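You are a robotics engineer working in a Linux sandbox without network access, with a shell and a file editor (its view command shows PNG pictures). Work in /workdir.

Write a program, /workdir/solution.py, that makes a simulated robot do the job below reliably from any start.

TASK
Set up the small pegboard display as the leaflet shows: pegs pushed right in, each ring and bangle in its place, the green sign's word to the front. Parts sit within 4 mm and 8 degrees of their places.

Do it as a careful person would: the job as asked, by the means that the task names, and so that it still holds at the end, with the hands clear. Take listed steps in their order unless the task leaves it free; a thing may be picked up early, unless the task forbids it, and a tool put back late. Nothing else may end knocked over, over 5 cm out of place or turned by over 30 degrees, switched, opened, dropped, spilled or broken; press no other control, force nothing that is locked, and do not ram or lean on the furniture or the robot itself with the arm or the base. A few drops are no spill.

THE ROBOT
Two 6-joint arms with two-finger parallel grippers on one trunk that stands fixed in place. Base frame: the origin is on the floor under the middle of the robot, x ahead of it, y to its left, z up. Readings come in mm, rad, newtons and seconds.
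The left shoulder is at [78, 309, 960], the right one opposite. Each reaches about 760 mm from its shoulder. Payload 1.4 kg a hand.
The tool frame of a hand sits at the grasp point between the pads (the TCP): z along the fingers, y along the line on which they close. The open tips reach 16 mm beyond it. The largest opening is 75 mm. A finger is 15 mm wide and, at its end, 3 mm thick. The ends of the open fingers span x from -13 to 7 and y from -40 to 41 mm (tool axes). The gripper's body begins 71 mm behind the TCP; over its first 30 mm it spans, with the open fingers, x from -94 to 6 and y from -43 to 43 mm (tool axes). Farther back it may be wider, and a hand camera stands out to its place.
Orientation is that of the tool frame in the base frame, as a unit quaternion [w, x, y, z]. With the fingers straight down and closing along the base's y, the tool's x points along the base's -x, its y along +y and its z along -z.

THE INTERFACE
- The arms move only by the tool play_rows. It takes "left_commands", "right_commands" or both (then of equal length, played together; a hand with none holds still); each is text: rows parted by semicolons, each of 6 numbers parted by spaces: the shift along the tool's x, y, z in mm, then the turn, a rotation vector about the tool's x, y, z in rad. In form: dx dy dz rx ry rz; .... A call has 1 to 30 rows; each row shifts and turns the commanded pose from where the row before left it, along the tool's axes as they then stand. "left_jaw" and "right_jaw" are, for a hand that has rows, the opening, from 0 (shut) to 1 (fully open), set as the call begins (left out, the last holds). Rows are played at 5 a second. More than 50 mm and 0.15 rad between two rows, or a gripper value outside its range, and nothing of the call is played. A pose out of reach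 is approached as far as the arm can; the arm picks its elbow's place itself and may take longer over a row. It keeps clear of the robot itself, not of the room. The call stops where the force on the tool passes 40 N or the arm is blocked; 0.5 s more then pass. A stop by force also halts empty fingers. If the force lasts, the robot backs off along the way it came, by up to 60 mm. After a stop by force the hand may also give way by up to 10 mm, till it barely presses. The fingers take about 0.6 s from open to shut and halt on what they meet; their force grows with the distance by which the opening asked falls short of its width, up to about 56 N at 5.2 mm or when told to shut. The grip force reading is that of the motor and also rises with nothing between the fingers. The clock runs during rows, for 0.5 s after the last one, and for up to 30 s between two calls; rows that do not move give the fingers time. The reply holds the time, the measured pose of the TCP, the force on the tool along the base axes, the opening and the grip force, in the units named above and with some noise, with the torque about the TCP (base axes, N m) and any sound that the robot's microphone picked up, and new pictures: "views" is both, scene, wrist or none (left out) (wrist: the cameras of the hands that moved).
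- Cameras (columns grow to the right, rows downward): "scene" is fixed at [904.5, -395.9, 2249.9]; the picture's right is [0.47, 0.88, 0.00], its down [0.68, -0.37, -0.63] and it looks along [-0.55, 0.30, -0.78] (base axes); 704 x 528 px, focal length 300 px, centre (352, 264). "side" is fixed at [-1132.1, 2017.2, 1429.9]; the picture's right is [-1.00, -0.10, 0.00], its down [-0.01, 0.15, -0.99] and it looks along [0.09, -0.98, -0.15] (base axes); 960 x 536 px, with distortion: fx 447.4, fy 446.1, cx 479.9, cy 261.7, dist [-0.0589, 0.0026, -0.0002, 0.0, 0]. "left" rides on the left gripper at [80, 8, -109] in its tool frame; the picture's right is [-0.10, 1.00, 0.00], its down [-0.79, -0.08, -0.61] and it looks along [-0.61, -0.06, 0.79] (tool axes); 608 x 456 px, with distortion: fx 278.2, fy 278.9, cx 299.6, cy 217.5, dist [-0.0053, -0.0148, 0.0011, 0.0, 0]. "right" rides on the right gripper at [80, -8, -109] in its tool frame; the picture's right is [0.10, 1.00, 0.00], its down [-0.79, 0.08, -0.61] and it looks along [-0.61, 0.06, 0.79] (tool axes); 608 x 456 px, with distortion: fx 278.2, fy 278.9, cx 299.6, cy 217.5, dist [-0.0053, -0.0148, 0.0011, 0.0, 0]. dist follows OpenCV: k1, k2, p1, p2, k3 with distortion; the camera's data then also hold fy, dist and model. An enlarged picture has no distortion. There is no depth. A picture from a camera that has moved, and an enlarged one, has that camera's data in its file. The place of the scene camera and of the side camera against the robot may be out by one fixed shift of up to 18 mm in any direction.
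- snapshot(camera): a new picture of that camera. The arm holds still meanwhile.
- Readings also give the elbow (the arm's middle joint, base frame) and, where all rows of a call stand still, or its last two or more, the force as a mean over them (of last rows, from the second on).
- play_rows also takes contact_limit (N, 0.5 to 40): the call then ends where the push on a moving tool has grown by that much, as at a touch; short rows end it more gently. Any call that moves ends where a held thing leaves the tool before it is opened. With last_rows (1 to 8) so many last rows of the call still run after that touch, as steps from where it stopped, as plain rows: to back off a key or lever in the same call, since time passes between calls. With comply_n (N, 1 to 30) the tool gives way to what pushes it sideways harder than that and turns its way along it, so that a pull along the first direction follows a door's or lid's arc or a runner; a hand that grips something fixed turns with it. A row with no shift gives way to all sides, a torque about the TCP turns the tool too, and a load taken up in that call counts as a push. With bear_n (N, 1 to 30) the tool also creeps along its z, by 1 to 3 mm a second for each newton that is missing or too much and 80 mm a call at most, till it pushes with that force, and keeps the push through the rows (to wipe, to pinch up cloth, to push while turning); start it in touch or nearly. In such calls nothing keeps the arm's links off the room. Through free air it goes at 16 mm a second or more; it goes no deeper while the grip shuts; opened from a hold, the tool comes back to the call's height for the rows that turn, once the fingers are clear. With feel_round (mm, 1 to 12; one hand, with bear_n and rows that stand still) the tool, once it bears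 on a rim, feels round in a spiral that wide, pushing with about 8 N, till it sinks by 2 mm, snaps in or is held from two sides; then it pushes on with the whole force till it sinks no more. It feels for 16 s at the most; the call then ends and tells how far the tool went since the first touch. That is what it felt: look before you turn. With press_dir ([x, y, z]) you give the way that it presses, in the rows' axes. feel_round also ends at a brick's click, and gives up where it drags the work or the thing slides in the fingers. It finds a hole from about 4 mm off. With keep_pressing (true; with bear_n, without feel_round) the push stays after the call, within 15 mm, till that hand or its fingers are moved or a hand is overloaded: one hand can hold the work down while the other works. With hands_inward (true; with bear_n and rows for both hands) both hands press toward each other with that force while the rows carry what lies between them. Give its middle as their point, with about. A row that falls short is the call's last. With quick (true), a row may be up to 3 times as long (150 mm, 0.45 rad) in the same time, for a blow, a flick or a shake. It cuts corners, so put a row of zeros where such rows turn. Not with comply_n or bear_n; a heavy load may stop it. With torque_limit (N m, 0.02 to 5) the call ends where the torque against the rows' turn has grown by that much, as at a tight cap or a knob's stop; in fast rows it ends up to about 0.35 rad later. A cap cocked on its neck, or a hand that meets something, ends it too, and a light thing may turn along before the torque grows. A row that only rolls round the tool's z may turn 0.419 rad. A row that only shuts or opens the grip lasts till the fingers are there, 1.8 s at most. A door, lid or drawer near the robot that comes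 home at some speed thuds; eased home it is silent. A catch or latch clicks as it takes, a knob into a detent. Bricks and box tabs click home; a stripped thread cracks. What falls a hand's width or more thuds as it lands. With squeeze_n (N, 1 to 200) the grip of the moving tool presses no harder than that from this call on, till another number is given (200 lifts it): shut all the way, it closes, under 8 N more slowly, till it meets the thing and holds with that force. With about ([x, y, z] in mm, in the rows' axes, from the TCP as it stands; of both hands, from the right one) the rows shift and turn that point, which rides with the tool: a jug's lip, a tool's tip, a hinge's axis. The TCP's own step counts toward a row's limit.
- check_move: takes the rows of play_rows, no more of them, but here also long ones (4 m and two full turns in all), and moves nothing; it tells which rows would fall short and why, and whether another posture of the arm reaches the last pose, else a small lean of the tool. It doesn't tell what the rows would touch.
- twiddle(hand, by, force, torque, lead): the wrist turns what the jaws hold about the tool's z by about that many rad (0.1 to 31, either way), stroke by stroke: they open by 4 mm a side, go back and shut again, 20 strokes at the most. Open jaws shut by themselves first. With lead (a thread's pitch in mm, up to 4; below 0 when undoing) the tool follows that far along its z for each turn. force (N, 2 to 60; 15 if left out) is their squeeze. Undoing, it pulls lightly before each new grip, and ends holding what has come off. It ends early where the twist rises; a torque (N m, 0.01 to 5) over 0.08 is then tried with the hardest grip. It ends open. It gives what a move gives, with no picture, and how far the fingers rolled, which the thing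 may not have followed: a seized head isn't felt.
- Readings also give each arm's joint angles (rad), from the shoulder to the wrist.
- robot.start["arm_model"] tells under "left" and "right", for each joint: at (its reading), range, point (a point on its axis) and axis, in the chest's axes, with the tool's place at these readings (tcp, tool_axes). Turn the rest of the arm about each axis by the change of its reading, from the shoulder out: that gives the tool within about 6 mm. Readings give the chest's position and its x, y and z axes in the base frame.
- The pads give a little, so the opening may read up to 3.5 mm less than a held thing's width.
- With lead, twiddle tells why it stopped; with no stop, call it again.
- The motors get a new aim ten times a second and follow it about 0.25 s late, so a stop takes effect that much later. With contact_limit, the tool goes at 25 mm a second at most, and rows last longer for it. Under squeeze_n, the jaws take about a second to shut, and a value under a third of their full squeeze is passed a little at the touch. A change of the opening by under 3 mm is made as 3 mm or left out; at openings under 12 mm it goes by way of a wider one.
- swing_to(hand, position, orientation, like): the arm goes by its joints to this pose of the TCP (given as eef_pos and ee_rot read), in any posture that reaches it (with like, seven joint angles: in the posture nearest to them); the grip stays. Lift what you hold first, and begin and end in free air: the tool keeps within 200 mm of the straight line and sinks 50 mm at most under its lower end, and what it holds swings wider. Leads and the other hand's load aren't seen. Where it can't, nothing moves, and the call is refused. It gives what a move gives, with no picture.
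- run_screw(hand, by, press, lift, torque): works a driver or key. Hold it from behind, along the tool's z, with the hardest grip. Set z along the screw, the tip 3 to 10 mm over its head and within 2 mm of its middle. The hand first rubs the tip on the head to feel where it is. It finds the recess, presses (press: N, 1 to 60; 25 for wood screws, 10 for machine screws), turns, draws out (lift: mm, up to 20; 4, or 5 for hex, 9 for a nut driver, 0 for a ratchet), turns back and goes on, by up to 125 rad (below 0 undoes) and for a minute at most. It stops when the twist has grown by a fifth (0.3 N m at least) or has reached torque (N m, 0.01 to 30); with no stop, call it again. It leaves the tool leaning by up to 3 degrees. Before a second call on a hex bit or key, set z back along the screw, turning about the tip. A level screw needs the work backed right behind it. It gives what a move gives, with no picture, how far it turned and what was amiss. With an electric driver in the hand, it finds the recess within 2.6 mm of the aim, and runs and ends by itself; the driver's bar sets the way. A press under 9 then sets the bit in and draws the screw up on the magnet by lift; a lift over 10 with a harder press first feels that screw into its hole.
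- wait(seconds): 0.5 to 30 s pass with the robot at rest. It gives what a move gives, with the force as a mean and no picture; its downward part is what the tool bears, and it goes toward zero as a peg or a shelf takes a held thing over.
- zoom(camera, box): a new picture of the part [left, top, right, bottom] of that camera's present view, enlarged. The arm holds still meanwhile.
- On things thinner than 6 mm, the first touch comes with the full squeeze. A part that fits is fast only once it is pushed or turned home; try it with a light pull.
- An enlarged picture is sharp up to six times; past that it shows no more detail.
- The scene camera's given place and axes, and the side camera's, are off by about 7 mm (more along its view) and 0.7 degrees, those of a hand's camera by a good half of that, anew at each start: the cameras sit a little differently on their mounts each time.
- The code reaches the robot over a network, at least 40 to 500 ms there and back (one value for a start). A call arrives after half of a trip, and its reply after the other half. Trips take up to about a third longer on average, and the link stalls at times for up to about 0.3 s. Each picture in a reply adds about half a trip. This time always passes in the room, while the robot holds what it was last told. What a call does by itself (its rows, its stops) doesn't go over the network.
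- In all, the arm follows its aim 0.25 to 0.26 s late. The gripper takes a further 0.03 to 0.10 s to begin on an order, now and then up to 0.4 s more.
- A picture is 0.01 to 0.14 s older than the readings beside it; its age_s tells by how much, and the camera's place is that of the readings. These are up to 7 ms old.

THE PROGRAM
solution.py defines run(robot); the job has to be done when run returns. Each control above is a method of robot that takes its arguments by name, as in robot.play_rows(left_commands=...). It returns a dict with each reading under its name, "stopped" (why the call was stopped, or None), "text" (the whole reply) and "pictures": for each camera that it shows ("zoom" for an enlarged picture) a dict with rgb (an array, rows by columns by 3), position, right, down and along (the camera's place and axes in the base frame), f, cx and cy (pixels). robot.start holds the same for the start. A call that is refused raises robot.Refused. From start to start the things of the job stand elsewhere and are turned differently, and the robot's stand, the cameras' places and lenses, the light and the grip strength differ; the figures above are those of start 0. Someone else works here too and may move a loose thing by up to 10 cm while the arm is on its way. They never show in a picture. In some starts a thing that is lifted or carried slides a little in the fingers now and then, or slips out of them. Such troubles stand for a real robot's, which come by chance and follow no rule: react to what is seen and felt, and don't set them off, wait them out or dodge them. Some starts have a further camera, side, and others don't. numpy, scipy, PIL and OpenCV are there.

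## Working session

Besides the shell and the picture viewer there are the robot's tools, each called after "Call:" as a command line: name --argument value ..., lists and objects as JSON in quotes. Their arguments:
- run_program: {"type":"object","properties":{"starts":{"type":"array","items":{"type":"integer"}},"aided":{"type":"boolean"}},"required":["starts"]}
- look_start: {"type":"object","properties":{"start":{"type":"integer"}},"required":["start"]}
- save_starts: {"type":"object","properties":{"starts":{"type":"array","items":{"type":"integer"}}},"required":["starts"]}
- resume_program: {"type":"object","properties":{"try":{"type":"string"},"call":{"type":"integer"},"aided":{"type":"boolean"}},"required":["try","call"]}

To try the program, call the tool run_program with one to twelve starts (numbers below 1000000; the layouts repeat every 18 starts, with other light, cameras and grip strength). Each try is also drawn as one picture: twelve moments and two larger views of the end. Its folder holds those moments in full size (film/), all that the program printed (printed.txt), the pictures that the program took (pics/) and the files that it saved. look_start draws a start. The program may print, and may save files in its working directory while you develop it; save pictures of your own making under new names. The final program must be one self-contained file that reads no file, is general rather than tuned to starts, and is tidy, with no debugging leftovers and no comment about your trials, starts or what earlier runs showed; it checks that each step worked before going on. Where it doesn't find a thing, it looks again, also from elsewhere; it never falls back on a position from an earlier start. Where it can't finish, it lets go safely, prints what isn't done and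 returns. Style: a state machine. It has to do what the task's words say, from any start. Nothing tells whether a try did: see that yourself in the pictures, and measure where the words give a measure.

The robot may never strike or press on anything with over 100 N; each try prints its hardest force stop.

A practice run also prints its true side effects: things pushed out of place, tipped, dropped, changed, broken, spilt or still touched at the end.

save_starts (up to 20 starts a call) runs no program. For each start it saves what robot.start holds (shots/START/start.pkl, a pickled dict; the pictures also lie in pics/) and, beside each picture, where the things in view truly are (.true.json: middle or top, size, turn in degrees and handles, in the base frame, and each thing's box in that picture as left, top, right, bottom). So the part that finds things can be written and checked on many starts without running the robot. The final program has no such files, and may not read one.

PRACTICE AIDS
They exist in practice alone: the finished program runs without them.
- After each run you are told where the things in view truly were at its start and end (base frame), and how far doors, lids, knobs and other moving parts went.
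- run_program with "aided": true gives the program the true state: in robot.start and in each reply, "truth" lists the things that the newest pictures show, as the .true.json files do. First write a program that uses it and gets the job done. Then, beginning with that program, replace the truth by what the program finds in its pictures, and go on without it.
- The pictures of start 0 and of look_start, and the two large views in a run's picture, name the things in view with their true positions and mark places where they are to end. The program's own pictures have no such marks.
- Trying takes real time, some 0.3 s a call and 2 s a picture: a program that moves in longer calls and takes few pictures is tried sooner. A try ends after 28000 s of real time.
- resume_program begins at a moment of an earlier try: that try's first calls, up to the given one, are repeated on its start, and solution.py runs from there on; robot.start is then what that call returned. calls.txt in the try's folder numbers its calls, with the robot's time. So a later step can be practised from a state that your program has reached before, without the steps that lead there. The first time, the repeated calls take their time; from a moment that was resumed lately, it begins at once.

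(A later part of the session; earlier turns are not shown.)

```bash
cd /workdir && ls dev tmp | head -100 && wc -l dev/*.py && cat solution.py | head -30
```

```text
dev:
__pycache__
act.py
cal.py
core.py
dbg.py
find.py
job.py
plan.py
rec.py
see.py
tmplook.py
tmpsurvey.py
tmpx.py

tmp:
__pycache__
a.png
a.txt
al0.pkl
al1.pkl
al10.pkl
al11.pkl
al12.pkl
al13.pkl
al14.pkl
al15.pkl
al16.pkl
al17.pkl
al2.pkl
al3.pkl
al4.pkl
al5.pkl
al6.pkl
al7.pkl
al8.pkl
al9.pkl
ax.py
b.txt
b1.py
b2.py
b3.py
b5.py
b6.py
b7.py
bench.py
bf.py
build.py
built.py
c1.py
c1.txt
c2.py
c2.txt
c3.py
c3.txt
c4.py
c4.txt
c5.py
c6.py
cal1.py
cal2.py
chk.py
cl.py
cmds.pkl
col.pkl
col.py
col2.py
d0.txt
d1.txt
d10.py
d11.py
d12.py
d2.txt
design.py
det1.py
det2.py
dev_070
dev_076
dev_078
dev_079
dev_080e
dev_081
dev_082
dev_083
dev_bak_0529
dev_pre
dg.py
diag1.py
diag2.py
diag3.py
diag4.py
diag5.py
diag_free.pkl
diag_tracks.pkl
draw.py
dry.py
dry10.pkl
dry11.pkl
dry118.pkl
dry12.pkl
   383 dev/act.py
   220 dev/cal.py
   635 dev/core.py
   127 dev/dbg.py
   198 dev/find.py
   805 dev/job.py
   800 dev/plan.py
    25 dev/rec.py
   260 dev/see.py
    39 dev/tmplook.py
    17 dev/tmpsurvey.py
    38 dev/tmpx.py
  3547 total
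import sys; sys.path.insert(0,'/workdir/dev')
from dbg import *
def run(robot):
    begin(robot,lambda j,s: False)
```

```bash
cd /workdir && cat dev/job.py
```

```text
from act import *
from collections import Counter
from contextlib import suppress
from enum import Enum, auto
from itertools import product
#BEGIN


# ---------------------------------------------------------------- the job

SURVEY = {
    "right": [[-0.34, -0.23, 2.52, 0.54, 0.75, 1.67], [0.59, 0.58, 1.29, 0.74, 1.14, 1.46],
              [1.01, 0.34, 1.33, 1.12, 1.49, 0.37], [0.29, 0.54, 1.17, 1.2, 1.81, -0.19],
              [0.88, 0.69, 0.84, 1.11, 1.96, -1.36], [0.56, 0.32, 1.38, 1.26, 2.06, -1.69],
              [1.35, -0.16, 2.02, 1.26, 2.31, -1.6], [1.34, -0.8, 2.34, 0.92, 2.13, -1.59],
              [1.1, 0.21, 2.22, 0.79, 2.3, -1.15], [1.24, 0.33, 2.3, -0.3, 2.42, -1.72],
              [0.72, 0.09, 2.54, -0.3, 2.03, -1.58], [0.4, -0.3, 2.2, 0.6, 1.57, 0.0]],
    "left": [[0.39, -0.24, 2.05, 0.85, 2.32, -1.57], [0.22, 0.09, 1.68, 1.29, 2.26, -1.71],
             [-0.62, 0.72, 0.9, 0.99, 1.86, -1.77], [-0.85, 0.55, 1.0, 1.27, 1.69, 0.12],
             [-0.16, 0.28, 1.16, 1.33, 1.53, 0.3], [-1.4, 0.34, 1.31, 1.33, 1.03, 1.41],
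             [-0.87, 0.57, 1.12, 0.8, 1.27, 1.72], [-1.3, 0.21, 1.67, 1.27, 0.93, 1.53],
             [-1.12, 0.48, 2.11, -0.05, 0.72, 1.59], [-1.4, 0.1, 2.35, -0.2, 1.0, 1.3],
             [-1.32, -0.5, 2.25, 1.13, 0.77, 1.6], [-0.7, -0.5, 2.0, 0.9, 1.57, 0.0]]}
# Until the bench has been seen, the arms keep out of where low things, the board and the leaflet may stand.
UNSEEN = [Box(shift(665, 0, 750), (535, 1000, 50)), Box(shift(515, 325, 845), (315, 175, 145)),
          Box(shift(885, 0, 840), (315, 1000, 140))]
PATIENCE = 8
# The cost of putting a ring on a mounted cone from which on that is rather done on the bench.
AWKWARD = 4.0
# For things that are lowered into place: the heights (mm) at which they are centred, and the push (N) that seats them.
DESCENTS = {"shelf": ((6, 1.5, -1), 0), "ring": ((19, 9, 1.5), 2), "cone": ((7, 2.5, -0.5), 1), "bangle": ((3, 0), 0)}
# The pegs droop, which brings what stands on them forward; so it is nudged toward the board (mm) before it is let go.
NUDGES = {"shelf": 3.5, "cone": 2.0}
# By how many millimetres and degrees a thing may be off at the first go.
LIMITS = {"peg": (2.0, 6.5), "ring": (2.8, 5.5), "cone": (3.2, 3.6), "bangle": (2.6, 6.5)}


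def parked(arm):
    return np.array([0.6 * arm.sign, -0.6, 1.9, 1.2, np.pi / 2, 0])


class Goal:
    """Where a thing is to go: its final pose on another thing, or a pose at which it rests on the bench."""

    def __init__(self, thing, host, local):
        self.thing, self.host, self.local, self.final = thing, host, local, host is not None
        self.placed, self.done, self.early, self.allowance = False, False, False, np.zeros(3)
        self.picks = self.rests = self.misses = self.pushes = 0

    @property
    def place(self):
        return self.local if self.host is None else self.host.pose @ self.local

    def station(self, board):
        return destination(self.thing, self.place, board) if self.final else lying(self.thing, self.place)

    def aim(self, tool):
        """The shift off its place with which the thing is let go, in the axes of what it goes on.

        A bangle tends toward the side of the camera."""
        if not self.final:
            return np.zeros(3)
        R = self.host.pose[:3, :3]
        if self.thing.family == "bangle":
            return R @ (self.allowance * [1, 1, 0] + [0.7, -1.6 * R[:, 1] @ tool[:3, 0], 0])
        return R @ [1.0 * (self.thing.kind == "shelf"), 0, 0]

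    def misfit(self):
        """Distance (mm) and angle (degrees) of the thing from its place."""
        off = inv(self.place) @ self.thing.pose
        if isinstance(self.thing.shape, Turned):
            angle = np.degrees(np.arccos(min(abs(off[2, 2]) if self.thing.shape.bore else off[2, 2], 1)))
        else:
            angle = min(np.degrees(np.linalg.norm(log((off @ like)[:3, :3]))) for like in self.thing.likes())
        return np.linalg.norm(off[:3, 3]), angle

    def wants_push(self, at_end):
        """Whether a peg stands proud, or a cone is due to be pushed back up the slope of the shelf."""
        if self.thing.kind == "peg":
            return self.pushes < 2 and (self.thing.local - self.local)[0, 3] < -1.6
        return self.thing.kind == "cone" and at_end and not self.pushes

    def upright(self):
        """Whether a cone stands in its recess and not on the rim, as far as it is still worth another go."""
        return self.misfit()[1] < 4.5 + 0.6 * self.misses or self.misses >= 6

    def sits(self, leniency):
        """Whether the thing is in its place; with a leniency of 1 the limits are nearly those of the task."""
        limits = np.array(LIMITS.get(self.thing.family, (2.8, 6.5)))
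        return bool(np.all(self.misfit() < limits + min(leniency, 1) * ((3.8, 7.8) - limits)))


def leaflet(bench):
    """The steps of the leaflet in their order."""
    board = bench.board
    return ([Goal(board, bench.foot, SEAT)]
            + [Goal(peg, board, peg_place(hole)) for peg, hole in zip(bench.all("peg"), PEG_HOLES)]
            + [Goal(bench.shelf, board, SHELF_PLACE)]
            + [Goal(cone, bench.shelf, recess) for cone, recess in zip(bench.all("cone"), RECESSES)]
            + [Goal(ring, cone, RING_PLACE) for ring, cone in zip(bench.all("ring"), bench.all("cone"))]
            + [Goal(bangle, board, bangle_place(bangle.kind)) for bangle in bench.all("bangle")]
            + [Goal(bench.sign, board, SIGN_PLACE)])


class State(Enum):
    SURVEY = auto()
    PREPARE = auto()
    SLIDE = auto()
    CHOOSE = auto()
    PICK = auto()
    CARRY = auto()
    HAND_OVER = auto()
    PLACE = auto()
    PRESS = auto()
    CHECK = auto()
    RECOVER = auto()
    SEARCH = auto()
    INSPECT = auto()
    TIDY = auto()
    FINISH = auto()


class Job:
    """The state machine. Each state is the method of its name and returns the next state."""

    def __init__(self, robot):
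        self.arms = left, right = [Arm(robot, "left"), Arm(robot, "right")]
        left.other, right.other = right, left
        self.bench, self.steps, self.untidy = None, [], []
        self.step = self.goal = self.like = self.meeting = self.viewer = self.trouble = self.missing = None
        self.corners, self.course, self.aside, self.slides = None, [], None, 0
        self.prepared = self.inspected = False
        self.exits, self.troubles, self.visits = {left: [], right: []}, Counter(), Counter()

    def run(self, state=State.SURVEY):
        while state is not None:
            state = self.enter(state)

    def enter(self, state):
        self.visits[self.step] += 1
        if self.visits[self.step] > 15 * PATIENCE:
            state = State.FINISH
        try:
            return getattr(self, state.name.lower())()
        except Trouble as trouble:
            print("%s: %s" % (state.name.lower(), trouble))
            self.trouble = trouble
            return None if state is State.FINISH else State.RECOVER

    # ------------------------------------------------------------ helpers of the states

    def withdraw(self, arm):
        """Backs out of a tight place by the way that was noted on coming in."""
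        exits, self.exits[arm] = self.exits[arm], []
        for T, then in zip(exits, exits[1:] + exits[-1:]):
            move(arm, T)
            for _ in range(3 * (len(arm.load) > 0 and np.linalg.norm((then - T)[:2, 3]) > 10)):
                if arm.settle(T, (0, 0, 10), 1.5, 10.0, tries=5) < 3 or arm.pose[2, 3] > T[2, 3]:
                    break

    def park(self, arm):
        self.withdraw(arm)
        if np.abs(arm.q - parked(arm)).max() > 0.15:
            arm.go(parked(arm), self.bench.solids())

    def travel(self, arm, goal):
        """Takes an arm, with what it holds, by a free way to a pose or posture."""
        held = next((t for t in self.bench.things if t.holder is arm), None)
        self.withdraw(arm)
        if not any(t.holder is arm.other for t in self.bench.things):
            self.park(arm.other)
        if held is self.bench.board or (held and len(self.bench.riders(held)) > 1):
            arm.go(goal, self.bench.solids(), 20.0, upright=held.local[:3, 2])
        else:
            arm.go(goal, self.bench.solids(), 35.0)

    def stand_by(self, arm):
        """Takes the board that an arm holds out of the way."""
        q = upright_postures(arm, self.bench.board.held_by(), [340 * arm.sign])
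        if len(q):
            self.travel(arm, q[np.argmax(np.minimum(100 * arm.room(q), arm.clearance(q, self.bench.solids())))])

    def planned_board(self):
        """The pose that the board has or will have in the foot."""
        if self.bench.board.carrier is self.bench.foot:
            return self.bench.board.pose
        return (standing(self.corners[-1]) if self.corners else self.bench.foot.pose) @ SEAT

    def step_of(self, thing):
        return next(step for step in self.steps if step.thing is thing)

    def transfer(self, ease=0.0):
        """The planner for the thing in turn; if that is only being moved aside, it plans ahead for its real turn."""
        if self.aside is None:
            return Transfer(self.bench, self.arms, self.step.thing, self.step.station(self.planned_board()), ease=ease)
        return self.ahead(self.step.thing, ease)

    def ahead(self, thing, ease):
        """The planner for a thing at the time when all that goes before it in the leaflet is mounted."""
        bench, B = self.bench, self.planned_board()
        F = B @ inv(SEAT)
        feet = [F] if bench.board.carrier is bench.foot else [F, drifted(F)]
        T = dict(display(bench, F))[thing]
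        return Transfer(bench, self.arms, thing, destination(thing, T, B), later(bench, feet, thing), ease)

    def early_ring(self, step):
        """The step of a cone's ring if that has yet to go on, and no hand could well do so on the shelf."""
        ring = next((s for s in self.steps if s.thing.kind == "ring" and s.host is step.thing and not s.done), None)
        if ring is not None and not ring.early:
            cost = self.ahead(ring.thing, 1.0 * step.done).least_cost()
            ring.early = np.isinf(cost) if step.done else cost > AWKWARD
        return ring if ring is not None and ring.early else None

    def approach(self, arm, thing, grip, station, like):
        """Brings the open hand round a thing, looking at it on the way; tells whether it had stayed in its place."""
        self.withdraw(arm)
        arm.escape(self.bench.solids())
        arm.grip(grip.opening, rows=2)
        seen = thing is self.missing
        for hover in (1, 0):
            before, stops = thing.pose, station().backed(station().poses[like] @ grip.pose)
            if hover:
                self.travel(arm, stops[hover])
                viewer = self.watcher(arm, thing, before, -0.2) if thing is self.bench.board else arm
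            else:
                move(arm, stops[hover])
            self.exits[arm] = list(stops[1:])
            view = picture(viewer, around(thing, 40 if hover else 15))
            shows = (track if hover else sight)(self.bench, thing, [view])
            seen = seen or shows
            if shows is False or not (hover or seen):
                raise Lost(thing)
            if np.linalg.norm(thing.pose[:3, 3] - before[:3, 3]) > 7:
                return False
        tool = station().poses[like] @ grip.pose
        self.exits[arm] = list(station().backed(tool))
        back = unit(self.exits[arm][0][:3, 3] - tool[:3, 3])
        thing.missed.append(tool)
        if thing.kind == "foot":
            close_in(arm, moved(tool, 8 * back), back)
            move(arm, tool, 4.0, learn=0)
        else:
            close_in(arm, tool, back)
        return True

    def point_at(self, thing, station, grips):
        """Brings an empty hand before a mounted thing that is to be pushed; returns the arm and the grip for that."""
        costs = np.array([rate(arm, grips, station, self.bench.solids(thing), 0.7) for arm in self.arms])
        if np.isinf(costs.min()):
            raise Trouble("no hand gets at the %s" % thing.kind)
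        side, way, like = np.unravel_index(costs.argmin(), costs.shape)
        arm, hovers = self.arms[side], list(station.backed(station.poses[like] @ grips[way].pose))
        self.withdraw(arm)
        arm.grip(grips[way].opening, rows=4)
        self.travel(arm, hovers[1])
        self.exits[arm] = hovers
        return arm, grips[way]

    def inspect_hand(self, thing):
        """Measures how a thing sits in the hand. The board is too near the hand's camera for that."""
        view = picture(thing.holder, around(thing, 10))
        if not holds(thing.holder, thing.grip):
            raise Lost(thing)
        if thing is not self.bench.board:
            track(self.bench, thing, [view])
        bear(self.bench, thing)

    def view_from(self, point, direction, distance, screens):
        """Brings an empty hand's camera to see a point from about a direction, or else another; returns that arm."""
        free = [arm for arm in self.arms if not any(t.holder is arm for t in self.bench.things)]
        free.sort(key=lambda arm: np.linalg.norm(arm.base[:3, 3] - point - distance * unit(direction)))
        for hiding, angle, arm in product((screens, []), (0, -1, 1, -2, 2), free):
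            q = vantage(arm, point, rot(angle * UP) @ direction, distance, self.bench.solids(), hiding)
            if q is not None:
                self.travel(arm, q)
                return arm
        raise Trouble("no camera gets the view that is needed")

    def watcher(self, arm, thing, T, slant=0.4):
        """Brings the other hand's camera to face the board or the sign at T, which an arm's own sees only edge-on."""
        other, tall = arm.other, thing is self.bench.board
        front = T[:3, 0] * np.sign(T[:3, 0] @ (other.base - T)[:3, 3])
        direction = front + slant * other.sign * np.cross(front, UP) + (0.5 if tall else 0.1) * UP
        q = vantage(other, apply(T, (0, 0, -60 if tall else -30)), direction, 290.0, self.bench.solids(), [])
        if q is None:
            raise Trouble("the other hand cannot see the %s" % thing.kind)
        self.withdraw(other)
        other.go(q, self.bench.solids())
        return other

    def observe(self, viewer, goal, again=False):
        """Measures a thing near its place and what it goes on, both in one picture; tells whether it shows."""
        thing, host, bench = goal.thing, goal.host, self.bench
        points = np.vstack([around(thing, 8), apply(goal.place, CORNERS * (thing.shape.half + 8))])
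        if host is bench.board:
            span = [9, 135, 90] if thing is bench.sign else [9, 55, 55]
            points = np.vstack([points, apply(host.pose, CORNERS * span + goal.local[:3, 3] * [0, 1, 1])])
        if host in bench.riders(bench.shelf):
            points = np.vstack([points, around(bench.shelf, 4)])
        view = picture(viewer, points)
        if thing.holder and not holds(thing.holder, thing.grip):
< truncated lines 302-507 >
...ft(z=-55)]
        self.park(giver)
        return State.CARRY

    def place(self):
        bench, goal, thing = self.bench, self.goal, self.goal.thing
        arm = thing.holder

        def station():
            return goal.station(self.planned_board())

        def stops():
            return [moved(station().poses[self.like] @ inv(thing.local), d) for d in station().way]

        self.travel(arm, stops()[1])
        viewer = self.watcher(arm, thing, goal.place) if goal.final and thing.kind in ("board", "sign") else arm
        planned = thing.local
        self.observe(viewer, goal)
        if differ(planned, thing.local, 10, 10):
            raise Trouble("the %s has shifted in the hand" % thing.kind)
        self.exits[arm], first, misses = stops()[1:], goal.place, []
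        move(arm, stops()[0])
        for _ in range(3):
            self.observe(viewer, goal, True)
            if differ(first, goal.place, 9, 180):
                raise Trouble("the place of the %s has moved" % thing.kind)
            if np.linalg.norm(thing.pose[:3, 3] - (stops()[0] @ thing.local)[:3, 3]) < 4.0:
                break
            misses.append(arm.settle(stops()[0], thing.local[:3, 3], 1.5, 30.0))
            if len(misses) > 1 and min(misses) > 6 and not goal.final:
                raise Trouble("something is in the way of the %s" % thing.kind)
        self.exits[arm] = stops()
        place = moved(station().poses[self.like], goal.aim(arm.pose))
        if goal.final and thing is bench.board:
            seat_board(arm, thing, place)
            self.sink_board(arm, viewer, goal)
        elif goal.final and thing is bench.sign:
            seat_sign(arm, thing, place)
            self.centre_sign(arm, viewer, goal)
        elif goal.final and thing.kind == "peg":
            seat_peg(bench, arm, thing, lambda: station().poses[self.like])
        else:
            lower(arm, thing, place, *DESCENTS[thing.family] if goal.final else ())
        if goal.final and thing.kind in NUDGES:
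            move(arm, moved(place @ inv(thing.local), NUDGES[thing.kind] * bench.board.pose[:3, 0] - UP), 3.0, learn=0)
        unload(arm)
        arm.rest()
        if thing.family in ("cone", "ring", "bangle") and not goal.final:
            thing.put(shift(*apply(thing.pose, thing.shape.z[0] * UP)[:2], TABLE - thing.shape.z[0]))
        else:
            thing.put(goal.place if goal.final and thing.kind != "peg" else thing.pose, goal.host)
        goal.placed, self.inspected, self.viewer = True, False, viewer
        self.exits[arm] = list(station().backed(arm.pose))
        arm.grip(thing.grip.opening)
        if goal.final and thing.kind == "peg":
            return State.PRESS
        self.withdraw(arm)
        if goal.final:
            return State.CHECK
        self.viewer = None
        self.step.rests += self.aside is None
        if self.observe(arm, goal) is False:
            raise Lost(thing)
        return State.CHOOSE

    def press(self):
        """Pushes a peg right in, with the hand that has just had it if there is one."""
        bench, step, arm = self.bench, self.step, self.viewer
        if arm is None or not self.exits[arm]:
            arm = self.point_at(step.thing, step.station(bench.board.pose), PRESSING)[0]
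            self.observe(arm, step)
        press_peg(bench, arm, step.thing, step.place, min(1.5 * step.misses, 4))
        step.thing.put(step.place, step.host)
        self.withdraw(arm)
        self.viewer, self.inspected = arm, False
        return State.CHECK

    def sink_board(self, arm, viewer, goal):
        """Sees to it that the board is so deep in the slot that it can be let go."""
        board, foot = goal.thing, goal.host
        for last in (False, False, True):
            if (board.pose - goal.place)[2, 3] < 20:
                # A board that is in the slot has drawn the foot along.
                foot.put(standing(spot_of(board.pose @ inv(SEAT))))
            self.observe(viewer, goal)
            height = (board.pose - goal.place)[2, 3]
            if last or not 4 < height < 24:
                break
            rock_down(arm, board, goal.place)
        if differ(board.pose, goal.place, 13, 4):
            raise Trouble("the board has not gone into the slot")

    def centre_sign(self, arm, viewer, goal):
        """Slides the sign along the board's edge to the middle and presses it down."""
        sign = goal.thing
        for _ in range(3):
            self.observe(viewer, goal)
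            off = (inv(goal.place) @ sign.pose)[:3, 3]
            if off[2] > 7:
                raise Trouble("the sign does not straddle the board")
            if abs(off[1]) < 1.0:
                break
            weights = goal.place[:3, :3].T * [[0.3], [1], [0.3]]
            arm.settle(moved(goal.place @ inv(sign.local), UP), sign.local[:3, 3], 0.7, 40.0, weights, 6)
        arm.forces = {"press": (sign.local[:3, 3], -3 * UP)}
        arm.rest()

    def check(self):
        """Measures whether a thing that has been let go sits in its place.

        Cones and rings show that only from the front, and a lean toward the camera only in a second look from aside."""
        step, thing, viewer, self.viewer = self.step, self.step.thing, self.viewer, None
        side, stacked = (-1) ** self.troubles[step], thing.kind in ("cone", "ring")
        if viewer is None or stacked or not self.observe(viewer, step):
            if not self.observe(self.facing(step, 0.5 * side), step):
                raise Lost(thing)
        # Putting a ring on may have tipped its cone onto the rim of the recess.
        under = [s for s in self.steps if thing.kind == "ring" and s.thing is step.host and s.done]
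        if stacked and not (step.sits(step.misses / 4) and all(s.upright() for s in under)):
            self.observe(self.facing(step, -1.2 * side), step)
        step.done = step.sits(step.misses / 4) or step.misses >= 6
        if under and not under[0].upright():
            return self.redo(under[0])
        for seated in [s for s in self.steps if s.thing.kind == "cone" and s.done and s.sits(1)]:
            # The recess tells better than the picture how a cone stands in it.
            seated.thing.put(seated.place @ shift(NUDGES["cone"] / 2), seated.host)
        return State.CHOOSE if step.done else self.redo(step)

    def facing(self, step, slant):
        """Brings a camera in front of the place of a step; returns its arm."""
        point = apply(step.place, -36 * UP * (step.thing.kind == "peg"))
        direction = self.planned_board()[:3, :3] @ (-1, slant, 0.6 + 0.25 * (self.troubles[step] // 2))
        return self.view_from(point, direction, 220.0, self.bench.screens(step.thing, step.host))

    def redo(self, step):
        print("the %s is off by %.1f mm and %.0f degrees" % (step.thing.kind, *step.misfit()))
        self.step, step.done, step.misses = step, False, step.misses + 1
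        step.placed = step.thing.kind == "peg" and step.misfit()[0] < 13
        off = (inv(step.host.pose) @ step.thing.pose - step.local)[:3, 3]
        step.allowance = np.clip(step.allowance - 0.6 * off, -3, 3)
        return State.PRESS if step.placed else State.CHOOSE

    def inspect(self):
        """Measures all mounted parts with both cameras at once; those that seem amiss are checked again."""
        bench, board, seen = self.bench, self.bench.board, {}
        self.step = None
        for arm in self.arms:
            self.park(arm)
        for arm in self.arms:
            direction = board.pose[:3, :3] @ (-1, 0.55 * arm.sign, 0.4)
            q = vantage(arm, apply(board.pose, (-30, 0, 15)), direction, 290.0, bench.solids(), TRUNK + [PLATFORM])
            if q is not None:
                arm.go(q, bench.solids())
                if not track(bench, board, [picture(arm, around(board, 10))]):
                    raise Lost(board)
                seen[arm] = board.pose
        for step in [s for s in self.steps[1:] if s.done and seen]:
            views = [picture(arm, around(step.thing, 14)).corrected(board.pose @ inv(B)) for arm, B in seen.items()]
            shows = track(bench, step.thing, views)
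            if shows and step.thing.kind == "cone" and not step.upright():
                return self.redo(step)
            if shows is False or not step.sits(0.6):
                step.done, step.misses = False, max(step.misses, 3)
        self.inspected = True
        return State.CHOOSE

    def tidy(self):
        """Pushes the next thing that stands too far forward toward the board; a cone takes the shelf along."""
        bench = self.bench
        step = self.step = self.untidy.pop(0)
        step.pushes += 1
        if step.thing.kind == "peg":
            step.misses = max(step.misses, 1)
            return State.PRESS
        arm, grip = self.point_at(step.thing, Station(step.place, [11 * step.place[:3, 0]], BACK), SHOVING)
        if not self.observe(arm, self.step_of(bench.shelf)):
            raise Lost(bench.shelf)
        move(arm, self.exits[arm][0])
        self.inspected = False
        gap = 1 + (SHELF_PLACE - bench.shelf.local)[0, 3]
        shove(arm, step.place @ grip.pose, (10 + gap) * step.place[:3, 0])
        bench.shelf.local = moved(bench.shelf.local, [gap, 0, 0])
        step.thing.put(step.place @ shift(1.5), step.host)
        self.withdraw(arm)
        return State.CHOOSE

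    def recover(self):
        """Backs out, and goes on from where things now are."""
        self.troubles[self.step] += 1
        if self.troubles[self.step] > PATIENCE:
            return State.FINISH
        if self.bench is None:
            return State.SURVEY
        for thing in [t for t in self.bench.things if t.holder]:
            arm, thing.failures = thing.holder, thing.failures + 1
            if self.goal is not None and self.goal.thing is thing and not self.goal.final:
                thing.visited += [self.goal.place[:3, 3]] * 2
            # What an arm has learnt of its joints while it was held up does not hold in free air.
            arm.bias = arm.free_bias
            arm.forces.pop("press", None)
            arm.rest(2)
            if not holds(arm, thing.grip):
                self.let_go(thing)
                step, self.trouble = self.step_of(thing), Lost(thing)
                if step.misfit()[0] < 20:
                    thing.put(step.place, step.host)
                    step.placed = True
        for arm in self.arms:
            self.withdraw(arm)
        self.viewer = None
        if self.bench.board.holder and differ(self.bench.foot.pose, standing(self.course[-1]), 12, 4):
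            self.prepared, self.corners = False, None
        if isinstance(self.trouble, Lost) and not self.trouble.thing.holder:
            self.missing = self.trouble.thing
            return State.SEARCH
        return self.resume()

    def resume(self):
        return State.CARRY if self.step and self.step.thing.holder else State.CHOOSE

    def search(self):
        """Looks for a missing thing: at its place if it was mounted, round about, and then all over the bench."""
        bench, self.untidy, self.inspected = self.bench, [], False
        thing = bench.board if self.missing is bench.board.carrier else self.missing
        if thing.carrier is not None and self.still_mounted(thing):
            return self.resume()
        here = np.r_[thing.pose[:2, 3], TABLE + KINDS[thing.kind][2][0][1]]
        rise, distance = (0.4, 330.0) if thing is bench.board else (1.0, 260.0)
        near = tuple(here[[0, 0, 1, 1]] + np.array([-1, 1, -1, 1]) * (130 + thing.shape.half.max()))
        close = [(here, direction) for direction in ((-0.3, 0, rise), (-0.6, -0.7, rise), (-0.6, 0.7, rise))]
        wide = [(np.array([x, y, TABLE]), (-0.3, -y / 600, 1)) for y in (-330, -110, 110, 330) for x in (300, 600)]
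        views = []
        for area, lookouts in ((near, close), (BENCH, wide)):
            for point, direction in lookouts:
                with suppress(Trouble):
                    views.append(picture(self.view_from(point, direction, distance, bench.screens(thing))))
            if views and relocate(bench, thing, views, area):
                break
        else:
            raise Lost(thing)
        for step in self.steps:
            if step.thing is thing and thing.carrier is None:
                step.placed = step.done = False
        if thing is bench.foot and bench.board.carrier is not thing:
            self.prepared, self.corners = False, None
        riders = bench.riders(thing)[1:] if thing.carrier is None else []
        self.missing = next((t for t in riders if not track(bench, t, views)), None)
        if self.missing is None:
            self.missing = thing
            return self.resume()
        return State.SEARCH

    def still_mounted(self, thing):
        """Looks from the front whether a thing is at its place after all."""
        bench = self.bench
        bearers = [t for t in (bench.board, bench.shelf, *bench.all("cone")) if thing in bench.riders(t)[1:]]
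        for side in (0.1, -0.6, 0.6):
            with suppress(Trouble):
                direction = self.planned_board()[:3, :3] @ (-1, side, 0.5)
                arm = self.view_from(thing.pose[:3, 3], direction, 290.0, bench.screens(thing, *bearers))
                shows = [track(bench, t, [picture(arm, around(t, 25))]) for t in bearers + [thing]]
                if shows[-1]:
                    return True
        return False

    def finish(self):
        """Sets down whatever is still held, takes the hands away and tells what is left undone."""
        for thing in [t for t in (self.bench.things if self.bench else []) if t.holder]:
            self.let_go(thing)
        for arm in self.arms if self.bench else []:
            with suppress(Trouble):
                self.park(arm)
        for step in self.steps:
            if not (step.done and step.sits(1)):
                print("not done: the %s is not in its place" % step.thing.kind)

    def let_go(self, thing):
        """Opens the hand that has had a thing; unless it is empty, that is done at a free place on the bench."""
        arm = thing.holder
        if arm.gap > 3:
            with suppress(Trouble):
                self.put_down(thing)
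        thing.put(thing.pose)
        unload(arm)
        arm.grip(thing.grip.opening)

    def put_down(self, thing):
        bench, arm = self.bench, thing.holder
        places = [bench.racked] if thing is bench.board else free_spots(thing, bench.solids(), bench.foot.pose)
        rests = Station([T @ thing.likes() for T in places], [42 * UP])
        costs = rate(arm, [thing.held_by().shut()], rests, bench.solids(), 1.2)[0]
        if np.isfinite(costs.min(initial=np.inf)):
            self.travel(arm, moved(rests.poses[costs.argmin()] @ inv(thing.local), 42 * UP))
            lower(arm, thing, rests.poses[costs.argmin()])
            self.exits[arm] = list(rests.backed(arm.pose))


def run(robot):
    Job(robot).run()
```

```bash
cd /workdir && sed -n 300,510p dev/job.py
```

```text
        view = picture(viewer, points)
        if thing.holder and not holds(thing.holder, thing.grip):
            raise Lost(thing)
        for bearer in (bench.board, bench.shelf):
            if host in bench.riders(bearer)[1:]:
                track(bench, bearer, [view])
        # From above, and past the ring in the hand, a cone shows only that it is there, not how it stands.
        topped = thing.kind == "ring" and thing.holder and host is not None
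        if host is not None and not (topped and again):
            local = host.local
            if track(bench, host, [view]) is False:
                raise Lost(host)
            host.local = local if topped and host.carrier else host.local
        shows = track(bench, thing, [view])
        if thing.holder and shows is False and (goal.final or thing.failures < 2):
            raise Lost(thing)
        return shows

    # ------------------------------------------------------------ the states

    def survey(self):
        left, right = self.arms
        rounds, views = self.troubles[None], []
        if not rounds:
            left.follow([left.q - [0, 0.3, 0, 0, 0, 0]])
        left.go(parked(left), UNSEEN)
        for arm in (right, left):
            for q in SURVEY[arm.name]:
                # Each further round looks from somewhat other places.
                others = q + np.random.default_rng(rounds).normal(0, 0.12 * (rounds > 0), (40, 6))
                good = (arm.clearance(others, UNSEEN) > 15) & (arm.room(others) > 0.1) & (arm.apart(others) > 50)
                arm.go(others[good.argmax()] if good.any() else q, UNSEEN)
                views.append(picture(arm))
            arm.go(parked(arm), UNSEEN)
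        calibrate(views)
        balance(views)
        things = [Thing(kind, T) for kind, T in inventory(views)]
        missing = Counter({kind: COUNTS.get(kind, 1) for kind in KINDS}) - Counter(t.kind for t in things)
        if missing:
            raise Trouble("not seen: " + ", ".join(missing))
        self.bench = Bench(things, views)
        self.steps = leaflet(self.bench)
        for arm in self.arms:
            arm.postures = easy_postures(arm)
        return State.PREPARE

    def prepare(self):
        """Gets the foot to where the arms reach all of the display, and fetches what the display would shut in."""
        bench, here = self.bench, spot_of(self.bench.foot.pose)
        self.step, self.aside = self.steps[0], None
        for lead in self.arms[::side_of(bench.foot.pose) if self.slides else 1]:
            if self.corners is None:
                self.corners = foot_plan(bench, lead, 0.6 + 0.2 * self.slides)
        if self.corners is None:
            raise Trouble("there is no place for the foot at which the arms reach all of the display")
        near_enough = np.array([5, 7, 2]) * (1 + self.slides / 10)
        while self.corners and np.all(np.abs(spot_gap(here, self.corners[0])) < near_enough):
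            self.corners.pop(0)
        # Where the mat has no room to clear all of the way at once, it is cleared leg by leg.
        self.course, cramped = [here], any(step.picks > 3 for step in self.steps[1:])
        for corner in self.corners[:1] if cramped else self.corners:
            self.course += list(sweep(self.course[-1], corner)[1:])
        gaps = rim_gaps([self.course[2:] or self.course])
        blocking = [s for s in self.steps[1:]
                    if len(self.course) > 2 and gaps(s.thing.solids())[0] < (4 if s.picks else 8)]
        F, keep_out = self.planned_board() @ inv(SEAT), [Box(S, FOOT.half + 10) for S in standing(self.course[::-2])]
        for step in sorted(self.steps[1:], key=lambda s: (s not in blocking, -s.thing.shape.half.max())):
            if step in blocking or (step.picks < 2 and taking(bench, self.arms, F, step.thing) > SHUT_IN):
                if Transfer(bench, self.arms, step.thing, None, ease=0.5).can_take():
                    self.step, self.aside = step, keep_out
                    return State.PICK
        self.prepared = not self.corners
        return State.CHOOSE if self.prepared else State.SLIDE

    def slide(self):
        bench, foot = self.bench, self.bench.foot
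        self.slides += 1
        arm, grip, n = stroke(bench, self.arms, self.course)
        corners, self.corners = self.corners, None
        if arm is None or self.slides > 3 * PATIENCE:
            raise Trouble("no hand can slide the foot")
        if self.approach(arm, foot, grip, lambda: Station(foot.pose, [0 * UP]), 0):
            arm.grip(0)
            if holds(arm, grip):
                drag(arm, foot, grip, self.course[:n])
            unload(arm)
            arm.grip(grip.opening)
            self.exits[arm] = [moved(arm.pose, d) for d in ABOVE]
            self.withdraw(arm)
            if not track(bench, foot, [picture(arm)]):
                raise Lost(foot)
            # The plan holds as long as the foot gets on along its course.
            offs = [np.abs(spot_gap(spot_of(foot.pose), spot) / (15, 15, 8)) for spot in self.course[:n]]
            k = int(np.argmin(np.linalg.norm(offs, axis=1)))
            if k and offs[k].max() < 1:
                passed = [any(np.allclose(spot_gap(c, spot), 0) for spot in self.course[:k + 2]) for c in corners[:-1]]
                self.corners = corners[sum(passed):]
        return State.PREPARE

    def choose(self):
        if not self.prepared:
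            return State.PREPARE
        self.step, self.aside = next((s for s in self.steps if not s.done), None), None
        if self.step is not None and self.step.placed:
            return State.CHECK
        # Once the bangles hang, the parts under them are out of reach.
        if not self.untidy and (self.step is None or self.step.thing is self.bench.all("bangle")[0]):
            if not self.inspected:
                return State.INSPECT
            self.untidy = [step for step in self.steps if step.done and step.wants_push(self.step is None)]
        if self.untidy:
            return State.TIDY
        if self.step is None:
            return State.FINISH
        thing = self.step.thing
        riders = [t for t in self.bench.riders(thing)[1:] if t.kind != "ring"]
        if riders and thing is self.bench.board:
            return State.FINISH
        if thing.kind == "ring" and not thing.holder and self.early_ring(self.step_of(self.step.host)):
            riders = [self.step.host]
        if thing.kind in ("shelf", "cone", "ring") and not thing.holder:
            hanging = [t for t in self.bench.all("bangle") if t.carrier is self.bench.board]
            riders += [t for t in hanging if abs((t.local - SHELF_PLACE)[1, 3]) < thing.shape.half[1] + 60]
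        if riders:
            self.step, self.aside = self.step_of(riders[-1]), []
        return State.CARRY if self.step.thing.holder else State.PICK

    def pick(self):
        detours = self.step.rests if self.aside is None else self.step.picks
        bench, thing = self.bench, self.step.thing
        plan = self.transfer(min(self.troubles[self.step] / 2 + detours / 3, 1))
        self.step.picks += 1
        thing.visited.append(thing.pose[:3, 3])
        best = plan.pick() if self.aside is None else (np.inf, None, None, None)
        if np.isfinite(best[0]) and self.early_ring(self.step):
            self.step = self.early_ring(self.step)
            return State.CHECK if self.step.placed else State.PICK
        if np.isinf(best[0]) or thing.missed:
            best = min(best, plan.by_rest(self.aside).pick(), key=lambda choice: choice[0])
        arm, grip, like = best[1:]
        if arm is None:
            raise Lost(thing, "no hand can take the %s")
        if not self.approach(arm, thing, grip, lambda: source(bench, thing)[0], like):
            return State.PICK
        station = source(bench, thing)[0]
        arm.grip(0, grip.squeeze)
        if not holds(arm, grip):
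            arm.grip(grip.opening)
            raise Lost(thing)
        attach(bench, thing, station.poses[like], arm, grip)
        thing.missed.pop()
        self.step.placed = self.step.done = False
        self.exits[arm] = [moved(arm.pose, d) for d in station.way]
        self.withdraw(arm)
        return State.CARRY

    def carry(self):
        """Measures how the thing sits in the hand and decides how it gets on from there."""
        thing, plan = self.step.thing, self.transfer(min(0.7 + self.troubles[self.step] / 4, 1.2))
        arm = thing.holder
        self.inspect_hand(thing)
        due = self.aside is None and self.prepared and not self.early_ring(self.step)
        # After two failures with this grip, the thing is set down and taken anew if that can be done.
        state = due and (thing.failures < 2 or thing is self.bench.board) and self.way_on(plan)
        if not state and thing is self.bench.board:
            self.prepared, self.corners, self.troubles[self.step] = False, None, self.troubles[self.step] + 1
            self.stand_by(arm)
            return State.PREPARE if self.troubles[self.step] < PATIENCE else State.FINISH
        state = state or self.way_on(plan.by_rest(self.aside)) or (due and self.way_on(self.transfer(1.2)))
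        if not state:
            raise Trouble("the %s cannot be set down" % thing.kind)
        return state

    def way_on(self, plan):
        """The state that takes the held thing on to the goal of a transfer, if there is one."""
        thing, grip = plan.thing, plan.thing.held_by()
        costs = plan.placing(thing.holder, [grip])[0]
        if np.isfinite(costs.min()):
            like = int(costs.argmin())
            rest = Goal(thing, None, plan.goal.poses[like] @ grip.pose @ thing.local)
            self.goal, self.like = (self.step, like) if plan.final else (rest, 0)
            return State.PLACE
        cost, *self.meeting = plan.handing(thing.holder, grip)
        return State.HAND_OVER if np.isfinite(cost) else None

    def hand_over(self):
        bench, thing, (posture, grip, like) = self.bench, self.step.thing, self.meeting
        giver, taker = thing.holder, thing.holder.other
        self.travel(giver, posture)
        self.inspect_hand(thing)
        tool = thing.pose @ like @ grip.pose
        taker.grip(grip.opening, rows=2)
        self.travel(taker, tool @ shift(z=-55))
        self.exits[taker] = [tool @ shift(z=-55)]
        if thing is not bench.board and not track(bench, thing, [picture(taker, around(thing, 10))]):
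            raise Lost(thing)
        tool = thing.pose @ like @ grip.pose
        close_in(taker, tool, -tool[:3, 2], 1.0)
        taker.grip(0)
        if not holds(taker, grip):
            taker.grip(grip.opening)
            raise Trouble("the other hand misses the %s" % thing.kind)
        opening, self.exits[taker] = thing.grip.opening, []
        attach(bench, thing, thing.pose @ like, taker, grip)
        unload(giver)
        taker.rest()
        giver.grip(opening)
        self.exits[giver] = [giver.pose @ shift(z=-55)]
        self.park(giver)
        return State.CARRY
```

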